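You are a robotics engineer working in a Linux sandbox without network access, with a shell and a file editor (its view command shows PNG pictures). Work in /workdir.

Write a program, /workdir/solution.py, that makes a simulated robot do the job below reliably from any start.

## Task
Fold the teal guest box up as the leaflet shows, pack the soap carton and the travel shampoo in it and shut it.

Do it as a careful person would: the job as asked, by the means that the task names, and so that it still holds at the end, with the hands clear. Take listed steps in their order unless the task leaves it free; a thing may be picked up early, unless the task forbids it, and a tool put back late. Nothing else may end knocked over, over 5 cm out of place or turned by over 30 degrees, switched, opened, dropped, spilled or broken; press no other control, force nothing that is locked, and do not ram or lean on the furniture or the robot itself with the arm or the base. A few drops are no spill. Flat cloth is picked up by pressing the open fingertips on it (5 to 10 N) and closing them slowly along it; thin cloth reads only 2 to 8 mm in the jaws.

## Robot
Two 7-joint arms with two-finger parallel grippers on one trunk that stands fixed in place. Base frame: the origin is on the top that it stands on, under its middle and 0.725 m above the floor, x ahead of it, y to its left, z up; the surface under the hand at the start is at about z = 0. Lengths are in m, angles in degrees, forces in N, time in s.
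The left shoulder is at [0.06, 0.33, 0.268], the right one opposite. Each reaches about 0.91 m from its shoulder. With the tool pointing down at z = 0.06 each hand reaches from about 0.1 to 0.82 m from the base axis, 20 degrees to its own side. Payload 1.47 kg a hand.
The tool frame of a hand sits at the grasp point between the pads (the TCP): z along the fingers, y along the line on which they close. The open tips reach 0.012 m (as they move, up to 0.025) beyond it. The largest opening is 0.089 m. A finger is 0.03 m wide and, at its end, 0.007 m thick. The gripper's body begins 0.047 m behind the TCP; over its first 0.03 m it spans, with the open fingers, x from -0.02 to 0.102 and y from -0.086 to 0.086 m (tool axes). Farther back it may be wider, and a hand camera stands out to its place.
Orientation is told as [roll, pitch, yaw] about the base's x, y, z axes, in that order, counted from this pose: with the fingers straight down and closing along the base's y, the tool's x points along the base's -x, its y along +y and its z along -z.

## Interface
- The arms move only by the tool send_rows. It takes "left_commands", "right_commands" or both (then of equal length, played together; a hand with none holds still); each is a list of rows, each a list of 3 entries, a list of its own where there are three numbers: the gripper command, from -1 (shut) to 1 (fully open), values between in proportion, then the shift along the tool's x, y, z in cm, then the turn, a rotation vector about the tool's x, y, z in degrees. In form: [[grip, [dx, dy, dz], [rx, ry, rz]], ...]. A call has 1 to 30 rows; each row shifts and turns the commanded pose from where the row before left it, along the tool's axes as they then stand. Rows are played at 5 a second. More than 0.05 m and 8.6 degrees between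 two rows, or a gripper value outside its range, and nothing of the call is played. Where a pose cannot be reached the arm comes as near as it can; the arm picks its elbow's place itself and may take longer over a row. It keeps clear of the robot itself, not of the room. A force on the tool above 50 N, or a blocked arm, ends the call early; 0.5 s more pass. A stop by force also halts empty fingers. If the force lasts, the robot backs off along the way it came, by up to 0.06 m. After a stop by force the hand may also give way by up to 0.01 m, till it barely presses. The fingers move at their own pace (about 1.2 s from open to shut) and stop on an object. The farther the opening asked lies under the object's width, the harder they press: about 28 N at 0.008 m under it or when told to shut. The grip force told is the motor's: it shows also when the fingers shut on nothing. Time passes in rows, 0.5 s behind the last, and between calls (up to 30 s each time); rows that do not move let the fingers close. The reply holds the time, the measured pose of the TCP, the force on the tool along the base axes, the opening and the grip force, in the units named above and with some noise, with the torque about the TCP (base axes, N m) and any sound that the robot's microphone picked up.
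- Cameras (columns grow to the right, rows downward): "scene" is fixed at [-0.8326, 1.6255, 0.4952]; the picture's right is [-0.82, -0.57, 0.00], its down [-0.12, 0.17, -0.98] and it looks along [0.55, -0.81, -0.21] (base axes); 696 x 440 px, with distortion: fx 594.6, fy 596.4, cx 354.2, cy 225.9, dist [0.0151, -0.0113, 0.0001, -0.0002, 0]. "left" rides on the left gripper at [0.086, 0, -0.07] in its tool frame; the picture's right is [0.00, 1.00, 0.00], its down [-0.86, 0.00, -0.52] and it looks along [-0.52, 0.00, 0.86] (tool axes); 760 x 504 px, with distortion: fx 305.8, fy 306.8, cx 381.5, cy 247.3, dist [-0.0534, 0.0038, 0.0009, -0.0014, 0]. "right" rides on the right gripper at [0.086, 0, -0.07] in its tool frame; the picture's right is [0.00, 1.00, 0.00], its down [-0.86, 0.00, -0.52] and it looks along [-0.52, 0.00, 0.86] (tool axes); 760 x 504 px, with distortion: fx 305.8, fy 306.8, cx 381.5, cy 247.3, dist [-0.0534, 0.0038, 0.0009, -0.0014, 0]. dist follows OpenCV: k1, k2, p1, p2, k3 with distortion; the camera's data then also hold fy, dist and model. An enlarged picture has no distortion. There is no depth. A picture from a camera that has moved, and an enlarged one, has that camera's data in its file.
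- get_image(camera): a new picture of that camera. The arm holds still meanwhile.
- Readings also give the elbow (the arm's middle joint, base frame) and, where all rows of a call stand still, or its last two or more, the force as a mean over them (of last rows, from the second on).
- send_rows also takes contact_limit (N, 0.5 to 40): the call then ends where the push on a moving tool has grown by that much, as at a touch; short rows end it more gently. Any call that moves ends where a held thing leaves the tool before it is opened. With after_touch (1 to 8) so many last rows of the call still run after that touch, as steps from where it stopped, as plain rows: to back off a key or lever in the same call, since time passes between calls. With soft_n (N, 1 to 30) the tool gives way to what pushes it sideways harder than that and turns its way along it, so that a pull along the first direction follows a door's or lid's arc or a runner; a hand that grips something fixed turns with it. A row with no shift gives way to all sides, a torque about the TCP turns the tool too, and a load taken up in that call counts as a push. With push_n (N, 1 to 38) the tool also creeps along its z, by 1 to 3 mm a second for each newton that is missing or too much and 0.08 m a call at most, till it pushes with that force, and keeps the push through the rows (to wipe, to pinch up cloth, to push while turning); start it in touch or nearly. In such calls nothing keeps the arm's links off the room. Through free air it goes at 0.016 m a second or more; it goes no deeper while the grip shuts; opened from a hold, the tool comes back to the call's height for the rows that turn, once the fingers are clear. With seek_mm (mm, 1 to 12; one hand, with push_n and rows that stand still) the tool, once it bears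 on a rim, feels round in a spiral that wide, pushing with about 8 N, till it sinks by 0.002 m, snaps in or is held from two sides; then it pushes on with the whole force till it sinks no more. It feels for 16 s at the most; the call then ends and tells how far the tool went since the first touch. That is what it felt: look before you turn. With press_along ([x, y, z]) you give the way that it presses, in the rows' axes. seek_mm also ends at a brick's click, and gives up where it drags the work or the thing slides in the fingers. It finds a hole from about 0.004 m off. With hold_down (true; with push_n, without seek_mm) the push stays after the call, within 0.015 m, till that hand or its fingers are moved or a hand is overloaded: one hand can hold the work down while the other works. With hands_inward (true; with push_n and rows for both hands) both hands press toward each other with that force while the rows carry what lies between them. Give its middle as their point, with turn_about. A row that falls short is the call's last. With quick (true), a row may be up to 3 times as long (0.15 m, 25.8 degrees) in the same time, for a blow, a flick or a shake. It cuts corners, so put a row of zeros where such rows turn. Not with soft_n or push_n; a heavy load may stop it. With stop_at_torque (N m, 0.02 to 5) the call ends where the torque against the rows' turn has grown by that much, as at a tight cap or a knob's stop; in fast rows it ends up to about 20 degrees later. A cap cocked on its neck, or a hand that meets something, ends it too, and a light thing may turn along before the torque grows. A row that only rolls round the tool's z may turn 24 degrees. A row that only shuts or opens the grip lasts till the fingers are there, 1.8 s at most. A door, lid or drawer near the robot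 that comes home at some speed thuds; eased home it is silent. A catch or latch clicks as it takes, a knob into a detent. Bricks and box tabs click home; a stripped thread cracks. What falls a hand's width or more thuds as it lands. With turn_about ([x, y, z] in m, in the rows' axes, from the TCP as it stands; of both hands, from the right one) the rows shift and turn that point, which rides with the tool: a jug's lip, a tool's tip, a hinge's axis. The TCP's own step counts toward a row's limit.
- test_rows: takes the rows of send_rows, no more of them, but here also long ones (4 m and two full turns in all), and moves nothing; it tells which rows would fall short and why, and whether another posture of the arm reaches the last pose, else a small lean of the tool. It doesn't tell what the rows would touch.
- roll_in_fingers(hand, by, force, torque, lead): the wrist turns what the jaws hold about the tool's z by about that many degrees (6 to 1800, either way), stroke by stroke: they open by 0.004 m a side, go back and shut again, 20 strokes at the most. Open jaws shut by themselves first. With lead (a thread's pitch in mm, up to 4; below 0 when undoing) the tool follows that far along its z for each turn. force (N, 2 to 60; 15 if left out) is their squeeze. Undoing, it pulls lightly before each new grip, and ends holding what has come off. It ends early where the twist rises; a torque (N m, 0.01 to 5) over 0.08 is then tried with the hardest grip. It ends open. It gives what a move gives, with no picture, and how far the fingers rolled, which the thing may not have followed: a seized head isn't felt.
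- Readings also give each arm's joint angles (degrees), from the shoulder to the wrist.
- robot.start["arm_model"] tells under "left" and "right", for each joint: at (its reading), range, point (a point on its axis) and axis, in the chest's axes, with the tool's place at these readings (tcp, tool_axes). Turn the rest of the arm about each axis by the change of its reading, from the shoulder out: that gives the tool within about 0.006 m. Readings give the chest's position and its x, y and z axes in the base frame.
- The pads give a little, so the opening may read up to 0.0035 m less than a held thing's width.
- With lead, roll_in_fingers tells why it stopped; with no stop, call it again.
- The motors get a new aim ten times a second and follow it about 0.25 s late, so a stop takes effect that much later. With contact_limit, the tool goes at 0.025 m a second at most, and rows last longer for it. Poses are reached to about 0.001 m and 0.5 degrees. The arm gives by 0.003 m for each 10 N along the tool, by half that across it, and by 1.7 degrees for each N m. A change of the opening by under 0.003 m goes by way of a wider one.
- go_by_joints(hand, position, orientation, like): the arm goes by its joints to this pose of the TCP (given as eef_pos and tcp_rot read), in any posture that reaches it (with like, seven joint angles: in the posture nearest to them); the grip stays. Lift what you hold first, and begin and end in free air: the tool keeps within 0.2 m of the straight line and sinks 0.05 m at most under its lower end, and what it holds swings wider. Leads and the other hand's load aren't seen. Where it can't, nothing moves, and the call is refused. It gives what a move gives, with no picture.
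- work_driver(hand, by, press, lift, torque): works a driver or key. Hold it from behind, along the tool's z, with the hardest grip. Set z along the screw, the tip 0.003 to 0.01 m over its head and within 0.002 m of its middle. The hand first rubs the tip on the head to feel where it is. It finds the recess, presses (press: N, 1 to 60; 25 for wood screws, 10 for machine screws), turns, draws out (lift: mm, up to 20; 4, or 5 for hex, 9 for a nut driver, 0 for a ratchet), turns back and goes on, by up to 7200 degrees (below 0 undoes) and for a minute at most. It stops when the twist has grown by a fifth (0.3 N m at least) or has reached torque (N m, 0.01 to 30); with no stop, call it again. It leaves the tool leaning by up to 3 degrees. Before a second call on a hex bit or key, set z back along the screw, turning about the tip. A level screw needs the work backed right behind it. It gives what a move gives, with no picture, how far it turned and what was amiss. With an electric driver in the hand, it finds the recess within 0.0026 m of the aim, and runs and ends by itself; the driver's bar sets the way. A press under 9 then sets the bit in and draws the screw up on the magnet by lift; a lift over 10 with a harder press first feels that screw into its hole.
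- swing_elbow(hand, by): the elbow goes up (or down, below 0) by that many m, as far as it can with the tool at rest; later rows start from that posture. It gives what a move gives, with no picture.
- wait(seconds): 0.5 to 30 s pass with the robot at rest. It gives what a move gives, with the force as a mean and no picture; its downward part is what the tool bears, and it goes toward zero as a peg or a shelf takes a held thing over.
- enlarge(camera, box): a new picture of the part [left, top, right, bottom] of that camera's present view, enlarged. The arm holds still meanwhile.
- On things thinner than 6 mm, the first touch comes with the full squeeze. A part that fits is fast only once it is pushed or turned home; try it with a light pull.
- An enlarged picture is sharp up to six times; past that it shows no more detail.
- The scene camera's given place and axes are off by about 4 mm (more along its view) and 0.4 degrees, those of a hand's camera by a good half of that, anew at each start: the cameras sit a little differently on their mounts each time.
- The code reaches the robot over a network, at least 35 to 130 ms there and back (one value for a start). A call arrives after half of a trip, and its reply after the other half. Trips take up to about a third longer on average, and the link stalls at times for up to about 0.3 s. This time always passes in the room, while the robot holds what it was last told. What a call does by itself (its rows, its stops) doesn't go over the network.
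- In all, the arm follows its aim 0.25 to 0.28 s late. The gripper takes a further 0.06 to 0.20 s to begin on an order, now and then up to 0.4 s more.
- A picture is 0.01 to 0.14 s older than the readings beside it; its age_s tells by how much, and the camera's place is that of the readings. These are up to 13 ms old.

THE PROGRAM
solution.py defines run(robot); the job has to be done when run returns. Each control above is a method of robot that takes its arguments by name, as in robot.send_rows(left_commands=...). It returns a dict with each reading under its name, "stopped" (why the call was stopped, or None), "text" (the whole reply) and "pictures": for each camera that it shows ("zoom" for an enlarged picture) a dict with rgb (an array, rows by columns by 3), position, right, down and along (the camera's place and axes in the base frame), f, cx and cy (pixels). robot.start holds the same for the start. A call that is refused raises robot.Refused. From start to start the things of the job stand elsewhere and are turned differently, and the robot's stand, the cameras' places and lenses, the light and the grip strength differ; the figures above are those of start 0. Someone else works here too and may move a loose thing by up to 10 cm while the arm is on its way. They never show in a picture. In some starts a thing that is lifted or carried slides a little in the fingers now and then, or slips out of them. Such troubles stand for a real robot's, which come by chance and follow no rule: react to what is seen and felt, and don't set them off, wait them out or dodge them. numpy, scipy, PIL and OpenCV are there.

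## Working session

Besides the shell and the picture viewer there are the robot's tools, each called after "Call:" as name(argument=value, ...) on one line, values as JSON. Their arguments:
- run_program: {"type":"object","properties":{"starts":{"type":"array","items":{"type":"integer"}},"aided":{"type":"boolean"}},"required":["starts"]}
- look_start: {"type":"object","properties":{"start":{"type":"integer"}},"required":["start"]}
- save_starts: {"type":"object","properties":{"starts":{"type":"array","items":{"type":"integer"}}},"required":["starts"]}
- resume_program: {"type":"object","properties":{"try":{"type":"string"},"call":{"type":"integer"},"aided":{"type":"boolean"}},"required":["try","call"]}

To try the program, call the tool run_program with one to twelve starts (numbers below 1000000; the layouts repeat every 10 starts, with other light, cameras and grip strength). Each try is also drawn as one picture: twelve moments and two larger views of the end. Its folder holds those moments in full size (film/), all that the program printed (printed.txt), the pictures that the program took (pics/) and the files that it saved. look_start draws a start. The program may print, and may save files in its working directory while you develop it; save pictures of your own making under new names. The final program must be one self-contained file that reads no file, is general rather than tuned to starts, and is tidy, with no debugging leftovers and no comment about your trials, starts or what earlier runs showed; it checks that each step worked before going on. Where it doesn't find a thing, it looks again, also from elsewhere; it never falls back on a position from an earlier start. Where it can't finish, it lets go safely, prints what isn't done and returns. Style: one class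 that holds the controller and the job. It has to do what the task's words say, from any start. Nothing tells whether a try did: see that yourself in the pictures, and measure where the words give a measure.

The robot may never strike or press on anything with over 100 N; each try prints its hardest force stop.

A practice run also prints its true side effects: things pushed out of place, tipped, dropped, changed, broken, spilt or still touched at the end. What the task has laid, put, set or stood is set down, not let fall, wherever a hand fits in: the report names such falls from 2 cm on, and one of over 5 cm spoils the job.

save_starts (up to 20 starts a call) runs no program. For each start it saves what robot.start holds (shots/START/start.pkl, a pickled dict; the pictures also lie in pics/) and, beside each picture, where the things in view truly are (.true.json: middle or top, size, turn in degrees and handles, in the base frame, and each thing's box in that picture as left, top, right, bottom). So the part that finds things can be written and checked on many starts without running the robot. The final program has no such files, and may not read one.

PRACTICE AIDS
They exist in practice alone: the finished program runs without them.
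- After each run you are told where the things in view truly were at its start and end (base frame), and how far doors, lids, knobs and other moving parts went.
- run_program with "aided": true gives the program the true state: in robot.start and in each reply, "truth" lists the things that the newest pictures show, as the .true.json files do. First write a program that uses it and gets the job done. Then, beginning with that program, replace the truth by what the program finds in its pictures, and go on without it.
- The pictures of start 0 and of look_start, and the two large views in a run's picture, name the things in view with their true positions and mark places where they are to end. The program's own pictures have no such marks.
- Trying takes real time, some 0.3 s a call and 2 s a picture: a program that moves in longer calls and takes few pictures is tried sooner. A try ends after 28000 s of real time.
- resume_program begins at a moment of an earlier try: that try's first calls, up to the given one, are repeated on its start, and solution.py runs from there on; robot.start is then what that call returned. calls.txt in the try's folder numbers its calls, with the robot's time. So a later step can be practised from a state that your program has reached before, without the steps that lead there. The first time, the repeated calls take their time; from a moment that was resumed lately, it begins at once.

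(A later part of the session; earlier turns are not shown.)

```bash
cd /workdir/dev; cat src/40_flat.py
```

```text
    # ------------------------------------------------------------------ creasing the flat blank

    def drag(self, shift):
        """One stroke with open fingertips pressed on the blank, which follows them only part of the way."""
        spots, plans = self.flat_spots(), []
        for share in (1.0, 0.7, 0.4):
            stroke = share * unit(shift) * min(np.linalg.norm(shift) / DRAG_FOLLOWS, 0.17)
            for hand in HANDS:
                axes = tool(SIDE[hand] * Y + X)
                stays_on = np.all([self.on_flat_card(spots + slip * stroke + across * axes[:, 1])
                                   for slip in (0, 1 - DRAG_FOLLOWS) for across in (-0.04, 0.04)], axis=0)
                ease = np.minimum(self.ease(hand, spots), self.ease(hand, spots + stroke))
                off_middle = np.linalg.norm(spots - self.at(0, 50), axis=1)
                merit = np.minimum(ease, 0.01) + 0.02 * share - 0.03 * off_middle + stays_on
                plans.append((merit.max(), hand, Pose(spots[merit.argmax()] + Z * 0.01, axes, OPEN), stroke))
        _, hand, start, stroke = max(plans, key=lambda plan: plan[0])
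        self.make_room(hand, start.tip, start.tip + stroke)
        self.travel(hand, lifted(start, 0.09), 0.08, then=[start, start._replace(tip=start.tip + stroke)])
        self.check_box(hand)
        self.move(hand, start)
        self.touch_down(hand)
        self.move(hand, self.shifted(hand, -Z * 0.005), self.shifted(hand, stroke - Z * 0.005), speed=0.025)
        self.centre = self.centre + DRAG_FOLLOWS * stroke
        self.rise(hand, 0.1)
        self.confirm(hand)

    def crease(self, name):
        """A point under the crease of a flap that lies on the table, the way out, and the flap's length."""
        panel = BLANK[name]
        out = self.axes @ panel.out
        beside_notch = (-20 if out[1] > 0 else 20) * (name == "front")
        return (self.at(panel.crease[0] + beside_notch, panel.crease[1]), out,
                np.max((panel.outline - panel.crease) @ panel.out) / 1000)

    def levering_spots(self, name):
        """The hand that levers a flap up, where it starts, and the spots in line where the other may hold."""
        crease, out, length = self.crease(name)
        hand = "left" if out[1] > 0 else "right"
        behind = [0.205] if kind(name) == "inner" else [0.15, 0.11, 0.07]
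        return hand, crease + out * (length + FINGER / 2 + 0.006), crease - np.outer(behind, out)

    def first_handle(self):
        """The flap that is easiest to raise as a handle, and the shift of the blank that this needs, if any."""
        steps = np.arange(-0.4, 0.401, 0.01)
        shifts = np.array([(x, y, 0.0) for x in steps for y in steps])
        lengths, plans = np.linalg.norm(shifts, axis=1), []
        front = self.centre[0] + (self.corners() @ self.axes.T)[:, 0].max()
        for name in ("front", ("back ear", 1), ("back ear", -1)):
            if name == "front" and abs(wrap(heading(self.axes[:, 0]) - 90)) > 75:
                continue
            hand, start, held = self.levering_spots(name)
            ease = np.minimum.reduce([self.ease(hand, start + shifts), self.ease(hand, self.crease(name)[0] + shifts),
                                      self.ease(OTHER[hand], held[-1] + shifts),
                                      max(FRONT_LIMIT, front) - front - shifts[:, 0] + 0.01])
            merit = np.minimum(ease, 0.02) - 0.06 * lengths + 0.02 * (name == "front")
            near_enough = ease[lengths.argmin()] > min(ease[merit.argmax()] - 0.015, -0.003)
            plans.append((merit.max(), name, None if near_enough else shifts[merit.argmax()]))
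        return max(plans, key=lambda plan: plan[0])[1:]

    def holding_spot(self, name):
        hand, _, held = self.levering_spots(name)
        held = held[self.on_flat_card(held)]
        return held[np.minimum(self.ease(OTHER[hand], held), 0.0).argmax()]

    def pin_for(self, name):
        holder, spot = OTHER[self.levering_spots(name)[0]], self.holding_spot(name)
        if self.holder != holder or np.linalg.norm(self.aim[holder].tip - spot) > 0.01:
            self.hold_down(holder, spot, tool(X if kind(name) == "inner" else SIDE[holder] * Y))

    def pusher_poses(self, name, places):
        """The pushing hand with its fingertips' inner edge at each (reach from the crease, height)."""
        crease, out, _ = self.crease(name)
        hand, start, _ = self.levering_spots(name)
        along = np.cross(Z, out)
        away = along * np.sign(np.dot(along, start - self.shoulder(hand)))
        upright = turn(np.cross(Z, away), np.clip(-400 * self.ease(hand, start), 0, 12)) @ tool(out)
        holder, poses = np.dot(crease - self.holding_spot(name), out), []
        for reach, height in places:
            most = 28 if reach >= 0 else min(28, max(0, heading([-reach, height]) - 4))
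            axes = turn(along, np.clip((0.13 - holder - reach - FINGER / 2) / 0.0017, 0, most)) @ upright
            poses.append(Pose(crease + out * reach + Z * height + axes[:, 0] * FINGER / 2, axes, 0.0))
        return poses

    def pushing_path(self, name, angle):
        """Where the pusher starts, and its way under a lifted flap and over with it to `angle`."""
        length = self.crease(name)[2]
        radius, half = length - 0.02, CARD / 2000
        angles = np.linspace(90, angle, 2 + int((angle - 90) / 10))
        poses = self.pusher_poses(name, [(length + 0.006, 0.006), (length * cosd(35), 0.012),
                                         (length * cosd(62), length * sind(62) - 0.009)]
                                  + [(radius * cosd(a) + half * sind(a), radius * sind(a) + half * (1 - cosd(a)))
                                     for a in angles])
        if name == "front":
            aside = SIDE[self.levering_spots(name)[0]] * 0.098 * self.axes[:, 0]
            poses[4:] = [pose._replace(tip=pose.tip + aside) for pose in poses[4:]]
        return poses[0], poses[1:]

    def lever(self, hand, name):
        """Presses the fingertips against a flat flap's cut edge and swings it up by friction."""
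        _, out, length = self.crease(name)
        self.touch_down(hand, floor=-0.002)
        if self.press_against(hand, -out, 0.022):
            radius = length - PRELOAD
            arc = self.pusher_poses(name, [(radius * cosd(a), radius * sind(a)) for a in np.r_[0:20:1.5, 20:65:3]])
            offset = self.aim[hand].tip - arc[0].tip
            self.play({hand: [pose._replace(tip=pose.tip + offset) for pose in arc[1:]]})
            self.move(hand, *self.pusher_poses(name, [(length * 0.8, length), (length + 0.01, length * 0.7)]), speed=0.1)
        self.rise(hand, 0.03)

    def fold_flap(self, name, angle):
        """Shut fingers lift a flap off the table, get under it and push it over; the other hand holds the blank."""
        hand, start, _ = self.levering_spots(name)
        length = self.crease(name)[2]
        outside, over = self.pushing_path(name, angle)
        self.make_room(hand, start)
        self.travel(hand, lifted(outside, 0.07), 0.07, then=[outside, *over])
        self.check_box(hand)
        outside, over = self.pushing_path(name, angle)
        self.pin_for(name)
        self.move(hand, outside)
        if self.folds[name] < 12:
            self.lever(hand, name)
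            self.move(hand, outside, speed=0.1)
        if not self.move(hand, *over, over[-1], over[-1], speed=0.05):
            self.peek('pushed', OTHER[hand])  #dbg
            self.move(hand, *over[-2:1:-1], speed=0.08)
        self.move(hand, *self.pusher_poses(name, [(length * 0.8, length * 0.8)]), lifted(outside, 0.07), speed=0.12)
        self.true_up(hand)
        self.folds[name] = springs_back_to(name, angle)
        if name == "front":
            self.folds.update({("front ear", side): -20.0 for side in (1, -1)})
        self.confirm(hand)

    def stays_up(self, name):
        return self.folds[name] >= CREASES[kind(name)].least

    def crease_once(self, name, fold):
        """Creases a flap with `fold(name, angle)`; if it then rests a little too low, the next try goes farther."""
        fold(name, self.crease_angles[name])
        lacking = CREASES[kind(name)].least - self.folds[name]
        if 0 < lacking < 20:
            self.crease_angles[name] = min(self.crease_angles[name] + (lacking + 4) / SPRING, 179)

    def crease_till_it_stays(self, name, fold, x):
        """Creases a flap, with the blank's middle at `x`, till it rests high enough."""
        def step():
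            if self.stands_at(x):
                self.crease_once(name, fold)
            else:
                self.carry("front", x)

        self.repeat(step, lambda: self.stays_up(name), f"the {kind(name)} flap does not stay up", tries=9)

    def pinch(self, hand, pose, then=(), gap=0.05):
        """Comes down along the fingers over a standing flap and shuts on it."""
        above = Pose(pose.tip - pose.axes[:, 2] * 0.06, pose.axes, gap)
        self.travel(hand, above, max(0.08, above.tip[2]), then=[pose, *then])
        self.check_box(hand)
        self.move(hand, pose._replace(gap=gap), speed=0.1)
        self.grip_card(hand)

    def grip_card(self, hand):
        self.set_gap(hand, 0.0)
        if self.width(hand) < 0.0008:
            raise Failed("the fingers missed the card")
        if self.force(hand)[2] > 3:
            self.move(hand, self.shifted(hand, min(self.force(hand)[2] * 0.0003, 0.005) * Z))

    def let_go(self, hand, gap=0.035, flap=None):
        """Opens and draws back. An upright `flap` is first led back towards its resting angle."""
        if flap:
            self.move(hand, self.swung(self.aim[hand], flap, self.resting_lean(flap)), spin=25)
        self.set_gap(hand, gap)
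        self.move(hand, self.shifted(hand, -self.aim[hand].axes[:, 2] * 0.06), speed=0.12)

    def resting_lean(self, name):
        return np.clip(self.folds[name] - 90, -25, 0)

    def carried_poses(self, grasp, centre, yaw):
        """The hand's poses that slide the blank to a new place, keeping it behind the table's front."""
        corners, swing = self.corners(), wrap(yaw - heading(self.axes[:, 0]))
        tip, axes = self.axes.T @ (grasp.tip - self.centre), self.axes.T @ grasp.axes
        options = []
        for by in (swing, swing - 360 * np.sign(swing)):
            end = centre + turn(Z, yaw) @ tip
            poses = []
            for share in np.linspace(0, 1, 3 + int(abs(by) / 10))[1:]:
                frame = turn(Z, yaw - by * (1 - share))
                middle = (1 - share) * self.at(0, 70) + share * (centre + turn(Z, yaw) @ Y * 0.07)
                place = middle + frame @ (tip - Y * 0.07)
                place[0] -= max(0.0, place[0] + ((corners - tip) @ frame.T)[:, 0].max() - FRONT_LIMIT) * (share < 1)
                poses.append(Pose(place + Z * 0.001, frame @ axes, 0.0))
            options.append(poses[:-1] + [poses[-1]._replace(tip=end + Z * 0.001)])
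        return options

    def handle_grasps(self, name):
        if name == "front":
            places, along = [self.at(u, -HALF_V, 29) for u in (-55, 0, 55)], self.axes[:, 0]
        else:
            places, along = [self.at(name[1] * 88.5, 85, 25)], self.axes[:, 1]
        return [(hand, Pose(place, tool(camera), 0.0)) for hand in HANDS for place in places for camera in (along, -along)]

    def carry(self, name, x):
        """Takes a raised flap in the fingers and slides the blank by it to `x`, the lid towards the robot."""
        centre, plans = np.array([x, self.work_y, 0.0]), []
        for hand in HANDS:
            self.rise(hand, 0.08)
        for hand, grasp in self.handle_grasps(name):
            for poses in self.carried_poses(grasp, centre, 90):
                poses = [self.swung(grasp, name, self.resting_lean(name)), grasp] + poses
                merit = self.ease(hand, [pose.tip for pose in poses]).min()
                if merit > -0.05 and len(poses) < 26:
                    merit = min(merit, -self.best_posture(hand, poses)[0])
                else:
                    merit -= 1
                plans.append((min(merit, 0.01) - 0.0003 * len(poses), hand, poses))
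        merit, hand, poses = max(plans, key=lambda plan: plan[0])
        self.log('   <carry', hand, merit, len(poses))  #dbg
        self.make_room(hand, *[pose.tip for pose in poses])
        self.pinch(hand, poses[0], poses[1:], gap=0.06)
        raised = self.aim[hand].tip[2] - poses[0].tip[2]
        self.move(hand, *[lifted(pose, raised) for pose in poses[1:]], lifted(poses[-1], raised - 0.001), speed=0.08, spin=25)
        self.set_frame(centre, 90)
        self.let_go(hand, 0.05, name if name == "front" else None)
        self.confirm(hand)

    def stands_at(self, x, within=0.012):
        return (np.linalg.norm(self.centre[:2] - [x, self.work_y]) < within
                and abs(wrap(heading(self.axes[:, 0]) - 90)) < 300 * within)

    def raise_a_handle(self):
        """One step towards a creased front wall: drag the blank, raise a flap, or turn the blank by one."""
        for ear in (("back ear", 1), ("back ear", -1)):
            if self.folds[ear] > 40 and self.folds["front"] < 12 and not self.stands_at(FLAT_WORK, 0.025):
                return self.carry(ear, FLAT_WORK)
        name, shift = self.first_handle()
        if shift is not None and not self.stands_at(FLAT_WORK, 0.025):
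            return self.drag(shift)
        if name == "front" or self.stands_at(FLAT_WORK, 0.025):
            return self.crease_once("front", self.fold_flap)
        self.fold_flap(name, 108)

    def crease_front_wall(self):
        self.repeat(self.raise_a_handle, lambda: self.stays_up("front"), "the front wall could not be raised", tries=16)

    def bring_to(self, x, within=0.012):
        self.repeat(lambda: self.carry("front", x), lambda: self.stands_at(x, within), "the box could not be slid into place")

    def front_grasp(self, side):
        return Pose(self.at(side * 60, -HALF_V, 29), tool(side * self.axes[:, 0]), 0.0)

    def sweep_front_ear(self, name, angle):
        """One hand holds the front wall upright while the other creases its ear right round against it."""
        side, poses = name[1], []
        hand, holder = HANDS[side < 0], HANDS[side > 0]
        upright, lean = self.front_grasp(-side), self.resting_lean("front")
        self.make_room(holder, upright.tip)
        self.pinch(holder, self.swung(upright, "front", lean), [upright])
        self.move(holder, self.swung(self.aim[holder], "front", -lean), spin=25)
        for reached in np.linspace(min(self.folds[name], 70) - 15, angle, 16):
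            along, normal = np.array([cosd(reached), sind(reached)]), np.array([sind(reached), -cosd(reached)])
            u, v = np.array([88.5, -HALF_V]) + 27 * along + stand_off(normal) * normal
            poses.append(Pose(self.at(side * u, v, 20), tool(side * self.axes[:, 0]), 0.0))
        back = [pose for pose in poses[-2::-1] if np.dot(pose.tip - self.at(side * 112, 0), side * self.axes[:, 0]) < 0]
        back.append(Pose(self.at(side * 128, -38, 20), poses[0].axes, 0.0))
        self.travel(hand, poses[0], 0.08, then=poses + back)
        self.move(hand, *poses[1:], speed=0.06)
        self.peek('swept', hand)  #dbg
        self.move(hand, *back, speed=0.06)
        self.rise(hand, 0.08)
        self.folds[name] = springs_back_to(name, angle)
        if self.folds["front ear", -side] > 60:
            self.move(holder, self.shifted(holder, X * (BOX_WORK - self.centre[0])), speed=0.06)
            self.centre = np.r_[BOX_WORK, self.centre[1:]]
        self.let_go(holder, 0.04, "front")
        self.confirm(holder)

    def crease_front_ears(self):
        for side in (1, -1):
            self.crease_till_it_stays(("front ear", side), self.sweep_front_ear, FRONT_WORK)

    def inner_grasp(self, side, reach, outer, height, tilt=0.0, gap=0.0):
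        """A pose along a standing inner wall, `height` above the point `reach` up the outer wall at the angle `outer`."""
        axes = turn(self.axes[:, 1], -side * tilt) @ tool(-self.axes[:, 1])
        foot = self.at(side * (HALF_U + reach * cosd(outer)), 0, CARD / 2 + reach * sind(outer))
        return Pose(foot - axes[:, 2] * height / 1000, axes, gap)

    def crease_rim(self, side):
        """Raises a side flap, clamps its inner wall and the narrow rim together, and bends them down at the rim."""
        hand, top, loose = HANDS[side < 0], 89, 0.008
        start = self.folds["outer", side] * (self.folds["outer", side] > 8)
        taking = [(63, start, 14, 0, OPEN), (63, start, 14, 0, 0.04), (63, start, 14)]
        raising = [(62.7, outer, np.interp(outer, [5, 60], [14, 10.5])) for outer in np.linspace(start + 5, top, 12)]
        clamping = [(62.7, top, 10.5, 0, loose)] * 2 + [(WALL, top, -4, 0, loose)] * 2 + [(WALL, top, -4)] * 4
        bending = [(WALL, top + (5 - top) * share, 5.5 * share - 4, 15 * share) for share in np.linspace(0, 1, 13)]
        leaving = [(WALL, 14, 1.5, 7), (WALL, 24, 1.5)] + [(WALL, 24, 1.5, 0, 0.05)] * 2 + [(WALL, 24, 80, 0, 0.05)]
        taking, raising, clamping, bending, leaving = ([self.inner_grasp(side, *station) for station in stations]
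                                                       for stations in (taking, raising, clamping, bending, leaving))
        taking[0] = taking[0]._replace(tip=taking[0].tip + side * self.axes[:, 0] * 0.012 * cosd(self.side_angle(side)))
        if self.locked:
            self.press_rim(self.locked[0])
        else:
            self.pin_for(("inner", side))
        self.travel(hand, taking[0], taking[0].tip[2] + 0.075, then=raising + bending)
        self.move(hand, *taking[1:], speed=0.05)
        self.grip_card(hand)
        self.move(hand, *raising, speed=0.04)
        self.peek('raised', hand)  #dbg
        if self.move(hand, *clamping, speed=0.03) or self.width(hand) > 0.005:
            self.set_gap(hand, 0.04)
            raise Failed("the fingers caught on the rim")
        self.peek('clamped', hand)  #dbg
        self.move(hand, *bending[1:], bending[-1], speed=0.03, spin=20)
        self.peek('bent', hand)  #dbg
        self.move(hand, *leaving, speed=0.06)
        self.folds.update({("outer", side): 25.0, ("rim", side): 48.0, ("inner", side): 17.0})
        self.confirm(hand)

    def side_angle(self, side):
        """The inner wall's angle to the table."""
        return sum(self.folds[part, side] for part in ("outer", "rim", "inner"))

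    def crease_side_flaps(self):
        for side in (1, -1):
            for flap in ("back ear", "inner"):
                self.crease_till_it_stays((flap, side), self.fold_flap, BOX_WORK)
            self.repeat(lambda: self.crease_rim(side), lambda: self.folds["outer", side] > 15 and self.side_angle(side) > 74,
                        "a side wall's rim could not be creased")
```

```bash
cd /workdir/dev; cat src/50_walls.py src/60_items.py src/70_lid.py
```

```text
    # ------------------------------------------------------------------ setting up the walls

    def ear_grasp(self, side, wall, lean, camera):
        """A pinch on a back ear with the back wall at the angle `wall` and the hand leaning forward."""
        tip = self.on_panel(("back ear", side), [side * 114.5, 85.3, CARD / 2], folds={"back": wall, ("back ear", side): 90}).tip
        return Pose(tip, turn(self.axes[:, 0], lean) @ tool(camera * self.axes[:, 1]), 0.0)

    def raise_back(self, side):
        """Swings the back wall up by its ears, hand over hand. The hand opposite `side` keeps hold."""
        first, second = HANDS[side < 0], HANDS[side > 0]
        start = np.clip(self.folds["back"], 0, 40)
        lower = [self.ear_grasp(side, wall, wall - 5, 1) for wall in np.linspace(start, 45, 10)]
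        upper = [self.ear_grasp(-side, wall, wall - 63, -1) for wall in np.linspace(45, 90, 10)]
        self.make_room(first, self.at(0, 0))
        self.pinch(first, lower[0], lower, gap=0.035)
        self.move(first, *lower[1:], spin=20)
        self.folds.update(back=45.0, lid=-50.0)
        self.pinch(second, upper[0], upper, gap=0.035)
        self.let_go(first)
        self.rise(first, 0.12)
        self.move(second, *upper[1:], spin=20)
        self.folds.update(back=89.0, lid=-40.0)

    def straddle(self, side, outer, lean, gap):
        """A pose over a side wall, given the outer fingertip's place (u, z) and the lean outward."""
        half = 500 * gap
        tip = self.at(side * (outer[0] - half * cosd(lean)), 0, outer[1] + half * sind(lean))
        return Pose(tip, turn(self.axes[:, 1], side * lean) @ tool(-self.axes[:, 1]), gap)

    def side_grasp(self, side, gap):
        """Low over a finished side wall."""
        return self.straddle(side, (HALF_U - 2.35, 12), 0, 0.0)._replace(gap=gap)

    def roll_side(self, side):
        """One finger raises the outer wall; the other rolls the inner wall over and strokes it down into its slots."""
        hand, lean, raising = HANDS[side < 0], 52, []
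        for angle in np.linspace(self.folds["outer", side] - 3, 89, 14):
            slope, below = max(angle, 90 - lean), np.interp(angle, [25, 60], [6, 10])
            u = HALF_U + WALL * cosd(angle) - below * cosd(slope) + 1.2
            z = WALL * sind(angle) - below * sind(slope)
            raising.append(self.straddle(side, (u, max(z, 8)), lean, OPEN))
        beside = raising[0]._replace(tip=raising[0].tip + side * self.axes[:, 0] * 0.016)
        closing = [self.straddle(side, (92.5, z), tilt, gap) for z, tilt, gap in (
            (49, 46, 0.048), (49, 22, 0.044), (43, 0, 0.039), (32, 0, 0.026), (22, 0, 0.02), (12, 0, 0.02))
            for _ in range(3)]
        self.travel(hand, beside, beside.tip[2] + 0.08, then=raising + closing)
        self.peek('beside', hand)  #dbg
        self.move(hand, *raising, *closing[:3], speed=0.04, spin=20)
        self.peek('outer up', hand)  #dbg
        if self.move(hand, *closing[3:], speed=0.03, spin=20, contact_limit=25):
            return self.let_go(hand, 0.06)
        loose, tight = self.side_grasp(side, 0.012), self.side_grasp(side, 0.0055)
        self.move(hand, *[loose] * 3, *[tight] * 4, speed=0.03)
        self.centre = self.centre + self.axes[:, 0] * (self.axes[:, 0] @ (self.measured(hand).tip - tight.tip))
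        self.peek('shut', hand)  #dbg
        self.move(hand, *[loose] * 2, *[lifted(loose, 0.01)] * 2, *[lifted(tight, 0.01)] * 3, speed=0.03)
        self.move(hand, lifted(tight, -0.002), speed=0.012)
        self.peek('pulled', hand)  #dbg
        self.folds.update({("outer", side): 90.0, ("rim", side): 90.0, ("inner", side): 90.0})
        self.let_go(hand, 0.03)

    def press_rim(self, side):
        """Open fingers press a side wall's tabs home; they stay there and hold the box."""
        hand = HANDS[side < 0]
        above = Pose(self.at(side * 88, 0, 68), tool(side * self.axes[:, 0]), 0.06)
        self.travel(hand, above, 0.08)
        self.move(hand, *[lifted(above, -0.015)] * 3, speed=0.015)
        self.peek('pressed', hand)  #dbg

    def lock_side(self, side):
        clicks = self.clicks
        self.rolled.add(side)
        self.roll_side(side)
        self.confirm(HANDS[side < 0])
        if self.side_angle(side) < 250:
            raise Failed("a side wall did not roll over")
        self.press_rim(side)
        if self.clicks == clicks:
            raise Failed("the tabs of a side wall did not click home")
        self.locked.append(side)

    def mend(self, side):
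        """After a failed roll: presses a wall home if it stays up, and else creases its rim anew."""
        if self.side_angle(side) > 250:
            self.press_rim(side)
            self.locked.append(side)
        else:
            self.crease_rim(side)
            self.rolled.remove(side)

    def lock_walls(self):
        self.bring_to(BOX_WORK, 0.02)
        for side in self.rolled - set(self.locked):
            self.mend(side)
        if not self.locked:
            self.raise_back(self.roomy_side)
            self.lock_side(self.roomy_side)
            self.let_go(HANDS[self.roomy_side > 0])
        elif len(self.locked) == 1:
            self.press_rim(self.locked[0])
        if len(self.locked) == 1:
            self.lock_side(-self.locked[0])
        self.play({hand: self.line(self.aim[hand], [self.shifted(hand, Z * 0.05)]) for hand in HANDS})
        self.confirm(HANDS[self.roomy_side < 0])

    def set_up_walls(self):
        self.repeat(self.lock_walls, lambda: len(self.locked) == 2, "the side walls do not lock", tries=5)

    # ------------------------------------------------------------------ soap and shampoo

    def item_grasp(self, name, camera, lean):
        """A grasp across an item's width with the camera over one end, the hand leaning towards an end."""
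        centre, yaw, (_, width, height) = self.items[name]
        along = turn(Z, yaw) @ X
        tip = centre + along * 0.02 * np.sign(lean) * (abs(lean) >= 30)
        tip[2] = (0.011 if lean == 0 else 0.003 + FINGER / 2 * abs(sind(lean))) + max(height - 0.024, 0.0) / 2
        return Pose(tip, turn(np.cross(Z, along), lean) @ tool(camera * along), width + 0.026)

    def easiest_grasp(self, name):
        """The hand, and the camera's end and the lean as `item_grasp` takes them."""
        ways = [(hand, camera, lean) for hand in HANDS for camera in (1, -1) for lean in (0, 15, -15, 30, -30, 42, -42, 52, -52)]
        across = {hand: np.linalg.norm((self.items[name].centre - self.shoulder(hand))[:2]) for hand in HANDS}
        plans = []
        for way in sorted(ways, key=lambda way: abs(way[2]) + 100 * across[way[0]] + 100 * ((name, way) in self.no_good)):
            hand, grasp = way[0], self.item_grasp(name, *way[1:])
            poses = [drawn_back(grasp, 0.08), grasp]
            merit = min(0.7 - across[hand], *(self.body_clearance(pose) - 0.012 for pose in poses))
            if merit > -0.015:
                merit = min(merit, 0.004 - self.best_posture(hand, poses)[0])
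            else:
                merit -= 1
            if merit > -0.03:
                self.make_room(hand, grasp.tip)
                merit -= 0.5 * (not all(self.reachable(hand, pose) for pose in poses))
            self.log('   <way', name, way, round(merit, 3))  #dbg
            plans.append((merit - 0.05 * ((name, way) in self.no_good), way))
            if plans[-1][0] > 0:
                break
        return max(plans)[1]

    def pick(self, name):
        """Lifts an item. Returns the grip on it."""
        self.lost.add(name)
        hand, camera, lean = self.easiest_grasp(name)
        grasp, width = self.item_grasp(name, camera, lean), self.items[name].size[1]
        self.log('   <pick', name, hand, camera, lean)  #dbg
        self.make_room(hand, grasp.tip)
        try:
            self.travel(hand, drawn_back(grasp, 0.08), 0.1, then=[grasp])
        except Failed:
            self.no_good.append((name, (hand, camera, lean)))
            raise
        self.check_item(hand, name)
        grasp = self.item_grasp(name, camera, lean)
        self.move(hand, drawn_back(grasp, 0.045), speed=0.08)
        if self.move(hand, grasp, speed=0.025, contact_limit=10) and self.aim[hand].tip[2] > grasp.tip[2] + 0.005:
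            raise Failed(f"a finger came down on the {name}")
        self.set_gap(hand, width - 0.01)
        if not width - 0.005 < self.width(hand) < width + 0.005:
            self.set_gap(hand, grasp.gap)
            raise Failed(f"the fingers did not take the {name} squarely")
        self.held = Grip(name, hand, grasp, camera, lean)
        self.move(hand, lifted(drawn_back(self.aim[hand], 0.04), 0.01), speed=0.1)
        self.check_held()
        return self.held

    def check_held(self):
        name = self.held.name
        if self.width(self.held.hand) < self.items[name].size[1] - 0.007:
            self.held = None
            raise Failed(f"the {name} has slipped from the fingers")

    def bring_over(self, pose, height):
        """Carries the held item at `height` to above where the hand's pose is `pose`."""
        hand = self.held.hand
        pose = pose._replace(gap=self.aim[hand].gap)
        self.make_room(hand, pose.tip)
        self.travel(hand, lifted(pose, height - pose.tip[2]), height, then=[pose])
        self.check_held()

    def release(self):
        """Opens the fingers, rises, and looks where the item has come to lie."""
        (name, hand, _, camera, _), self.held = self.held, None
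        tip, axes, _ = self.aim[hand]
        self.items[name] = self.items[name]._replace(centre=tip, yaw=heading(camera * axes[:, 0]))
        self.set_gap(hand, self.items[name].size[1] + 0.006)
        self.rise(hand, 0.1)
        view = self.view(hand)
        self.look(view)
        if not self.find_item([view], name):
            raise Failed(f"the {name} is not to be seen where it was put")
        self.lost.discard(name)

    def put_aside(self):
        """Sets the held item down beside the work place, where nothing else lies."""
        name, hand, grasp = self.held[:3]
        taken = [(corner, 0.07) for corner in self.centre + self.corners() @ self.axes.T]
        taken += [(spot, 0.09) for spot in self.flat_spots()]
        taken += [(self.items[other].centre, 0.14) for other in ITEMS if other != name]
        plans = []
        for y in np.arange(0.345, max(0.35, self.room[hand] - 0.1), 0.06):
            for bearing in (90, -90, 50, -50):
                x = 0.06 + np.sqrt(max(0.23 ** 2 - (y - 0.33) ** 2, 0.0)) - 0.015 * cosd(bearing)
                place = np.array([x, SIDE[hand] * y, grasp.tip[2]])
                pose = Pose(place, turn(Z, bearing - heading(grasp.axes[:, 0])) @ grasp.axes, grasp.gap)
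                free = min(np.linalg.norm((place - spot)[:2]) - margin for spot, margin in taken)
                crowding = self.best_posture(hand, [lifted(pose, 0.05), pose, lifted(pose, 0.09)])[0]
                plans.append((min(free, 0.0) - max(crowding, 0.0) - 0.02 * y - 0.005 * cosd(bearing), pose))
        self.bring_over(max(plans, key=lambda plan: plan[0])[1], max(0.06, self.aim[hand].tip[2]))
        self.touch_down(hand, floor=grasp.tip[2] - 0.004, speed=0.025)
        self.release()

    def clear_place(self):
        def move_away(name):
            self.pick(name)
            self.put_aside()

        for name in ITEMS:
            self.repeat(lambda: move_away(name), lambda: abs(self.items[name].centre[1]) > 0.325,
                        f"the {name} could not be put aside", tries=5)

    def place_in_box(self, name):
        """How far (mm) an item lies to the right of the box's middle, or None if it is not inside."""
        u, v, _ = 1000 * self.axes.T @ (self.items[name].centre - self.centre)
        return u if abs(u) < 70 and abs(v) < 40 else None

    def put_in_box(self):
        """Lowers the held item into the free half of the box, lengthwise between the front and the back wall."""
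        name, hand, grasp, camera, _ = self.held
        side = -np.sign(sum(self.packed.values())) or SIDE[hand]

        def over(height, slid=0.0):
            place = self.at(side * (55 - 500 * self.items[name].size[1]), 1.5 + 1000 * slid, 1000 * height)
            return Pose(place, tool(-self.axes[:, 1]), self.aim[hand].gap)

        lowest = grasp.tip[2] + CARD / 1000
        self.bring_over(over(lowest), lowest + 0.077)
        view = self.view(hand)
        self.look(view)
        self.move(hand, over(lowest + 0.07, self.slid_in_fingers(view, name, camera)), speed=0.05)
        self.touch_down(hand, floor=lowest - 0.004, speed=0.025)
        self.check_held()
        if self.measured(hand).tip[2] > lowest + 0.03:
            raise Failed(f"the {name} met the box's rim")
        self.release()

    def pack(self):
        def pack_one(name):
            if self.pick(name).lean:
                self.put_aside()
            else:
                self.put_in_box()

        for name in ITEMS:
            self.repeat(lambda: pack_one(name), lambda: self.place_in_box(name) is not None,
                        f"the {name} could not be packed", tries=7)
            self.packed[name] = self.place_in_box(name)

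    # ------------------------------------------------------------------ the lid

    def lid_lean(self):
        """How far the lid leans forward from upright."""
        return self.folds["back"] + self.folds["lid"] - 90

    def leaning(self, lean, tuck=0.0):
        return {"lid": 90 - self.folds["back"] + lean, "tuck": tuck}

    def tuck_grasp(self, side, lean=HELD, tuck=0.0):
        outward = 10 if self.room[HANDS[side < 0]] > 0.55 else 5
        axes = tool(side * X, -Y * cosd(outward) - side * X * sind(outward))
        return self.on_panel("tuck", [side * 57, 259, CARD / 2], axes, self.leaning(lean, tuck))

    def take_lid(self, side):
        """A finger behind the tuck flap's edge stands the lid up; then the hand pinches the flap."""
        hand, grasp, poses = HANDS[side < 0], self.tuck_grasp(side), []
        for lean in np.linspace(min(self.lid_lean(), -10) - 7, 0, 8):
            gap = np.interp(lean, [-25, 0], [OPEN, 0.03])
            along = side * np.interp(lean, [-40, 0], [0 if self.room[hand] < 0.55 else 45, 45])
            edge = self.on_panel("tuck", [along, 284, 0], folds=self.leaning(lean)).tip
            poses.append(Pose(edge - self.axes[:, 1] * gap / 2 - Z * 0.023, tool(side * self.axes[:, 0]), gap))
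        poses.append(grasp._replace(gap=0.02))
        self.make_room(hand, poses[0].tip, grasp.tip)
        self.travel(hand, poses[0], poses[0].tip[2] + 0.05, then=poses)
        self.move(hand, *poses[1:], speed=0.06)
        self.grip_card(hand)
        self.folds.update(self.leaning(HELD))

    def sweep_wing(self, name, angle):
        """Creases a wing of the held lid right round against it; past square the hand turns with it."""
        side, poses = name[1], []
        hand, hinge = HANDS[side < 0], self.on_panel("lid", [side * 82.5, 192, CARD / 2])
        outward, up, forward = (hinge.axes * [side, 1, 1]).T
        for reached in np.linspace(min(self.folds[name], 70) - 15, angle, 18):
            along = outward * cosd(reached) + forward * sind(reached)
            normal = outward * sind(reached) - forward * cosd(reached)
            away = np.interp(reached, [90, 140], [0, 10])
            axes = tool(outward if reached < 90 else normal, -up * cosd(away) - forward * sind(away))
            poses.append(Pose(hinge.tip + (30 * along + stand_off(normal @ axes[:, :2]) * normal) / 1000, axes, 0.0))
        outside = Pose(hinge.tip + outward * 0.06 + forward * 0.03, poses[0].axes, 0.0)
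        self.travel(hand, poses[0], 0.18, then=poses)
        self.move(hand, *poses[1:], speed=0.06, spin=30)
        self.peek('swept', hand)  #dbg
        back = [pose for pose in poses[-2::-1] if np.dot(pose.axes[:, 0], outward) < 0.999]
        self.move(hand, *back, outside, speed=0.06, spin=30)
        self.rise(hand, 0.18)
        self.folds[name] = springs_back_to(name, angle)
        self.confirm(hand)

    def crease_wing(self, side):
        for _ in range(2):
            if not self.stays_up(("wing", side)):
                self.crease_once(("wing", side), self.sweep_wing)

    def crease_lid_flaps(self):
        side = self.roomy_side
        first, second = HANDS[side < 0], HANDS[side > 0]
        self.bring_to(BOX_WORK, 0.02)
        self.overview(first)
        self.take_lid(side)
        self.crease_wing(-side)
        top, rest, _ = CREASES["tuck"]
        creasing = [self.tuck_grasp(-side, -5 - 43 * share, top * share) for share in np.linspace(0, 1, 12)]
        self.pinch(second, self.tuck_grasp(-side), creasing, gap=0.035)
        self.let_go(first)
        self.crease_wing(side)
        self.move(second, creasing[0], speed=0.06, spin=20)
        self.folds.update(self.leaning(-5))
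        front = Pose(self.on_panel("front", [side * 58, -103, CARD / 2]).tip, tool(-side * self.axes[:, 0]), 0.0)
        centre, yaw = np.array([CLOSING[0], side * CLOSING[1], 0.0]), 90 + side * CLOSING[2]
        turning = self.carried_poses(front, centre, yaw)[0]
        self.pinch(first, front, turning, gap=0.03)
        self.move(second, *creasing[1:], creasing[-1], creasing[-1], speed=0.06, spin=20)
        self.peek('tuck', second); self.peek('tuck', first)  #dbg
        self.move(second, self.tuck_grasp(-side, -30, 75), self.tuck_grasp(-side, -12, rest), speed=0.06, spin=20)
        self.let_go(second, 0.05)
        self.folds.update(self.leaning(-11, rest))
        self.travel(second, Pose(np.array([0.3, -side * 0.22, 0.24]), tool(X), 0.08), 0.24)
        self.move(first, *turning, lifted(turning[-1], -0.001), speed=0.06, spin=25)
        self.set_frame(centre, yaw)
        self.let_go(first, 0.03)
        self.confirm(second)

    def ready_to_shut(self):
        off = wrap(heading(self.axes[:, 0]) - 90 - self.roomy_side * CLOSING[2])
        return abs(off) < 12 and np.linalg.norm(self.centre[:2] - [CLOSING[0], self.roomy_side * CLOSING[1]]) < 0.03

    def prepare_lid(self):
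        self.repeat(self.crease_lid_flaps, self.ready_to_shut, "the lid's flaps could not be creased")

    def lid_presser(self, lean):
        """One fingertip on the lid's back; once the lid is low, the other stands behind the box and backs it."""
        along, back = np.interp(lean, [0, AJAR, 92], [95, 72, 80]), np.interp(lean, [-20, AJAR, 92], [15, 99.3 - AJAR, 8.5])
        axes = turn(self.axes[:, 0], -back) @ tool(self.axes[:, 0] * np.sign(self.axes[0, 0]))
        touch = self.on_panel("lid", [0, 116.3 + along, 0], folds=self.leaning(lean)).tip
        return Pose(touch + axes[:, 1] * np.sign(axes[:, 1] @ self.axes[:, 1]) * 0.04, axes, 0.08)

    def from_the_front(self, point):
        """Open fingers that lean away from the box's front, their near corners either side of `point`."""
        axes = turn(self.axes[:, 0], 28) @ tool(-self.axes[:, 1])
        return Pose(point + axes[:, 0] * FINGER / 2, axes, 0.06)

    def shut_lid(self):
        """One hand lowers the lid; the other keeps the box from sliding and then bends the tuck flap in."""
        pusher, presser = HANDS[self.roomy_side < 0], HANDS[self.roomy_side > 0]
        stop = self.from_the_front(self.on_panel("front", [0, -100, -2.5]).tip)
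        aside = self.from_the_front(self.at(0, -105, 42))
        high = self.from_the_front(self.at(0, -105, 135))
        self.travel(pusher, high, 0.12, then=[aside, stop, aside])
        self.check_box(pusher)
        stop = self.from_the_front(self.on_panel("front", [0, -100, -2.5]).tip)
        self.move(pusher, aside, stop, speed=0.08)
        lowering = [self.lid_presser(lean) for lean in np.linspace(self.lid_lean() - 14, AJAR, 14)]
        self.travel(presser, lowering[0], 0.23, then=lowering + [self.lid_presser(92)])
        self.move(presser, *lowering[1:], speed=0.06, spin=20)
        self.peek('ajar', presser)  #dbg
        self.move(pusher, aside, high, speed=0.08)
        self.folds.update(self.leaning(AJAR, self.folds["tuck"]))
        if not self.look(self.view(pusher)) or self.lid_lean() < AJAR - 8:
            self.move(presser, *lowering[-2::-1], speed=0.06, spin=20)
            raise Failed("the lid's wings do not enter the box")
        bending = [self.from_the_front(self.on_panel("tuck", [0, 274, 0], folds=self.leaning(AJAR, tuck)).tip)
                   for tuck in np.linspace(self.folds["tuck"] - 20, 108, 14)]
        self.move(pusher, *bending, speed=0.04)
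        self.peek('bent', presser); self.peek('bent', pusher)  #dbg
        self.move(presser, *[self.lid_presser(lean) for lean in (62, 65, 68)], speed=0.03, spin=15)
        self.peek('entered', presser)  #dbg
        self.move(pusher, self.shifted(pusher, -self.axes[:, 1] * 0.05 + Z * 0.015), high, speed=0.06)
        self.peek('released', pusher)  #dbg
        self.move(presser, *[self.lid_presser(lean) for lean in (76, 82, 87, 93, 93)], speed=0.025, spin=15)
        self.peek('pressed', pusher)  #dbg
        self.move(presser, self.shifted(presser, self.axes[:, 1] * 0.004 + Z * 0.02), speed=0.03)
        self.rise(presser, 0.16)
        self.folds.update(self.leaning(92, 84))
        self.confirm(pusher)

    def close_box(self):
        self.repeat(self.shut_lid, lambda: self.lid_lean() > 82, "the lid does not stay shut", tries=2)
```

```bash
cd /workdir/dev; sed -n 92,125p src/10_arms.py; cat build.py; cat v/data.py v/lab.py v/surv.py v/track.py; ls v; ls /workdir; ls /workdir/shots
```

```text
    def worst_crowding(self, hand, joints, poses):
        """The most that the arm is crowded as rows lead it through the poses."""
        worst = -1.0
        for pose in poses:
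            joints = self.solve(hand, joints, pose, 2)
            worst = max(worst, self.crowding(hand, joints).max())
        missed = np.linalg.norm(self.chain(hand, joints)[0] - tcp_of(poses[-1]))
        return worst if missed < 0.003 else worst + 1.0

    def wrist_angle(self, hand, pose):
        """The camera's bearing from the arm's own plane; the wrist cannot turn through 180 degrees."""
        upright = Rotation.align_vectors([-Z], [pose.axes[:, 2]])[0].as_matrix() @ pose.axes
        return wrap(heading(upright[:, 0]) - heading(pose.tip - self.shoulder(hand)))

    def best_posture(self, hand, poses):
        """The crowding, and an elbow-up posture at the first pose swung as far as all the poses need."""
        bearing = -SIDE[hand] * heading(poses[0].tip - self.shoulder(hand))
        seed = np.array([bearing, -10.0, 0.0, 140.0, 0.0, 50.0, SIDE[hand] * self.wrist_angle(hand, poses[0])])
        upright, found = self.solve(hand, seed, poses[0], 10, 0.0), []
        for offsets in ((0.0, 0.03, 0.06, 0.09, 0.12, 0.15, 0.18), (-0.04, -0.08, -0.12)):
            joints = upright
            for aside in offsets:
                joints = self.solve(hand, joints, poses[0], 6, aside)
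                if abs(joints[2]) > 90:
                    joints = joints * [1, -1, 1, 1, 1, 1, 1] + [180, 0, 180, 0, 0, 0, 0]
                joints[::2] = wrap(joints[::2])
                found.append((self.worst_crowding(hand, joints, poses), joints))
                if found[-1][0] < -0.005:
                    return found[-1]
        return min(found, key=lambda option: option[0])

    # ------------------------------------------------------------------ moving

#!/usr/bin/env python3
"""build.py main.py : dev build;  build.py --final : final build"""
import sys,glob,os
os.chdir('/workdir')
final=sys.argv[1]=='--final'
out=''
for f in sorted(glob.glob('dev/src/[0-8]*.py')): out+=open(f).read()
if final:
    out=''.join(l for l in out.splitlines(True) if not l.rstrip().endswith('#dbg'))
    out=out.rstrip('\n')+'\n\n\ndef run(robot):\n    Job(robot).do()\n'
else:
    out+=open('dev/src/90_dbg.py').read()+'\nFAKE = False\n'+open(sys.argv[1]).read()
open('solution.py','w').write(out); compile(out,'solution.py','exec'); print(len(out.splitlines()),'lines')
import pickle,glob,cv2,numpy as np,os
def looks(run):
    return [f[:-4] for f in sorted(glob.glob(f'/workdir/runs/{run}/looks/*.pkl'))]
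def meta(f): return pickle.load(open(f+'.pkl','rb'))
def rgb(f): return cv2.imread(f+'.png')[...,::-1].copy()
def runs(pat='0[34]*'): return [os.path.basename(r) for r in sorted(glob.glob('/workdir/runs/'+pat)) if os.path.isdir(r+'/looks')]
def seen(d): return {t['name'].replace('teal guest box ',''):t for t in d['truth']}
import sys,types,time; sys.path[:0]=['/workdir/dev/v','/workdir/dev']
from data import *
from scipy.spatial.transform import Rotation as Rot
cv2.setNumThreads(1)
np.set_printoptions(precision=1,suppress=True,linewidth=220)
m=types.ModuleType('sol'); exec(compile(open('/workdir/solution.py').read(),'solution.py','exec'),m.__dict__)
NAMES={'front wall':'front','back wall':'back','lid':'lid','tuck flap':'tuck'}
for w,s in(('left',-1),('right',1)):
    for a,b in(('front ear',)*2,('back ear',)*2,('outer wall','outer'),('wall top','rim'),('inner wall','inner'),('lid wing','wing')): NAMES[w+' '+a]=(b,s)
def short(k): return k[0].upper()+k[1] if isinstance(k,str) else ''.join(w[0] for w in k[0].split())+'+-'[k[1]<0]
class Rob:
    Refused=Exception
    def __init__(s,start): s.start=pickle.load(open(f'/workdir/shots/{start%10}/start.pkl','rb'))
    def get_image(s,camera): return {'pictures':{camera:dict(s.d['cam'],rgb=rgb(s.f))}}
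def job(run):
    r=Rob(int(run.split('start')[1])); j=m.Job(r); j.robot=r; j.log=lambda *a:None; return j
def view(j,f,d=None):
    d=d or meta(f); j.robot.f,j.robot.d=f,d; j.reply=dict(j.reply)
    for h in m.HANDS:
        p=m.Pose(*d['poses'][h]); j.aim[h]=p; j.reply[h+'_eef_pos']=m.tcp_of(p); j.reply[h+'_gripper_width']=p.gap
        j.reply[h+'_tcp_rot']=Rot.from_matrix(p.axes@m.tool(-m.X).T).as_euler('xyz',degrees=True)
    return j.view(d['hand'])
def truth(d):
    K=d['known']; t=K['teal guest box']; folds=dict.fromkeys(m.BLANK,0.0); folds.update({k:K[n]['now'] for n,k in NAMES.items() if n in K})
    yaw=t['yaw']; S=seen(d)
    return np.r_[t['centre'][:2],yaw],folds,{k for n,k in NAMES.items() if n in S}
def set_truth(j,d):
    p,j.folds,_=truth(d); j.set_frame(p,p[2])
def overlay(j,f,v,zoom=2,reach=6):
    d=meta(f); c=d['cam']; im=cv2.undistort(rgb(f),v.lens,np.array(c['dist']))[...,::-1].copy()
    im[v.hidden]=(im[v.hidden]*0.7+[60,0,40]).astype(np.uint8)
    im=cv2.resize(im,None,fx=zoom,fy=zoom,interpolation=cv2.INTER_CUBIC); got={}
    def tr(fr,ev,arg):
        if fr.f_code.co_name=='match_edges':
            def loc(fr,ev,arg):
                if ev=='return': got.update(fr.f_locals)
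                return loc
            return loc
    sys.settrace(tr); off=j.match_edges(v,reach)[0]; sys.settrace(None)
    for p,a,o,s in zip(got['pixels'],got['across'],off,got['outermost']):
        q=tuple(np.int32(((p+.5)*zoom-.5)*16))
        cv2.circle(im,q,24,(0,0,255) if np.isnan(o) else (0,255,255) if s else (255,0,255),-1,cv2.LINE_AA,4)
        if not np.isnan(o): cv2.line(im,q,tuple(np.int32(((p+a*o*4+.5)*zoom-.5)*16)),(255,255,255),1,cv2.LINE_AA,4)
    cv2.putText(im,f.split('/')[-3]+' '+f[-3:]+' '+d['tag'],(5,22),0,0.7,(0,0,255),2)
    return im
def sheet(ims,c=2,out='/tmp/a.png',W=1600):
    while len(ims)%c: ims.append(0*ims[0])
    s=np.vstack([np.hstack(ims[i:i+c]) for i in range(0,len(ims),c)])
    if s.shape[1]>W: s=cv2.resize(s,None,fx=W/s.shape[1],fy=W/s.shape[1],interpolation=cv2.INTER_AREA)
    cv2.imwrite(out,s)
import sys; sys.path[:0]=['/workdir/dev/v']
from lab import *
from multiprocessing import Pool
def one(r):
    j=job(r); F=[f for f in looks(r) if meta(f)['tag']=='survey']
    if not F: return
    V=[view(j,f) for f in F]
    j.search_box(V,[np.array([x,y,a]) for x in (0.1,0.2) for y in np.arange(-.3,.31,.075) for a in range(-180,180,20)],6)
    q=j.fit_box(V,np.r_[.02,.02,10,np.full(17,1e-3)],1.0); T=truth(meta(F[-1]))[0]; e=j.place()-T; e[2]=m.wrap(e[2])
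    res=[]
    return r,q,e,j.mounts,res,len(V)
if __name__=='__main__':
    seen_=set(); R=[]
    for r in runs()[::-1]:
        if r.split('_')[1] not in seen_: seen_.add(r.split('_')[1]); R.append(r)
    out=[o for o in Pool(2).map(one,R) if o]
    for r,q,e,mo,_,n in out: print(f'{r:12s} {n} {q[0]:.2f} {q[1]:4d}',e*[1000,1000,1],mo['left']*1000,mo['right']*1000)
    E=np.array([o[2] for o in out])*[1000,1000,1]; print('mean',E.mean(0),'sd',E.std(0))
    pickle.dump({o[0].split('_')[1]:o[3] for o in out},open('/tmp/mounts.pkl','wb'))
import sys; sys.path[:0]=['/workdir/dev/v']
from lab import *
from multiprocessing import Pool
PEEK={'survey','pushed','swept','raised','clamped','bent','beside','outer up','shut','pulled','pressed','tuck','ajar','bending','entered','released'}
def prep(j,r,f,d,prev):
    j.mounts=pickle.load(open('/tmp/mounts.pkl','rb'))[r.split('_')[1]]
    j.centre,j.axes,j.folds=d['centre'].copy(),d['axes'],dict(d['folds'])
    before=truth(prev)[1]; before={k:before[k] if abs(before[k]-j.folds[k])>1e-6 else j.folds[k] for k in before}
    j.locked=[s for s in(1,-1) if before['inner',s]>80 and before['rim',s]>80 and before['outer',s]>80]
    for k in j.folds:
        if not isinstance(k,str) and k[1] in j.locked and k[0] in('outer','rim','inner'): j.folds[k]=before[k]=90.
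    return before
def one(r):
    j=job(r); out=[]; prev=None
    for f in looks(r):
        d=meta(f)
        if d['tag'] in PEEK:
            if d['tag']=='survey': prev=d
            continue
        before=prep(j,r,f,d,prev); prev=d; prior=dict(j.folds); p0=j.place()
        t=time.process_time(); q=j.follow_box([view(j,f,d)],before); t=time.process_time()-t
        T,F,S=truth(d); e=j.place()-T; e[2]=m.wrap(e[2]); e[:2]=1000*m.turn(m.Z,-T[2])[:2,:2]@e[:2]
        out.append(dict(f=f,tag=d['tag'],q=q,e=e,t=t,fe={k:(j.folds[k]-F[k],prior[k]-F[k]) for k in S},changed=[k for k in prior if prior[k]!=before[k]],moved=1000*np.linalg.norm((p0-T)[:2]),boxseen='teal guest box' in seen(d)))
    return out
def report(out):
    tags={}
    for o in out: tags.setdefault(o['tag'],[]).append(o)
    for t,O in tags.items():
        E=np.array([o['e'] for o in O if o['boxseen']]); 
        if not len(E): continue
        A=abs(E); q=np.array([o['q'] for o in O])
        print(f"{t[:24]:24s} n={len(O):3d} mean",np.median(E,0),'p90',np.percentile(A,90,axis=0),'max',A.max(0),f"share {np.median(q[:,0]):.2f}/{q[:,0].min():.2f} n {np.median(q[:,1]):.0f}/{q[:,1].min():.0f} t={np.mean([o['t'] for o in O]):.2f}")
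        ks={}
        for o in O:
            for k,(a,b) in o['fe'].items(): ks.setdefault(m.kind(k),[]).append((abs(a),abs(b)))
        print('      ',' '.join(f"{k}:{np.percentile(np.array(v)[:,0],90):.0f}/{np.max(np.array(v)[:,0]):.0f}({np.percentile(np.array(v)[:,1],90):.0f})" for k,v in ks.items() if np.max(v)>3))
if __name__=='__main__':
    R=sum((runs(a+'*') for a in sys.argv[1:]),[])
    out=sum(Pool(2).map(one,R,1),[]); pickle.dump(out,open('/tmp/track.pkl','wb')); report(out)
acc.py
bad.py
data.py
hand.py
it0.py
it1.py
it2.py
it3.py
it4.py
it5.py
it6.py
lab.py
mv.py
ov.py
surv.py
track.py
dev
pics
runs
shots
solution.py
start0
0
1
2
3
4
5
6
7
8
9
```

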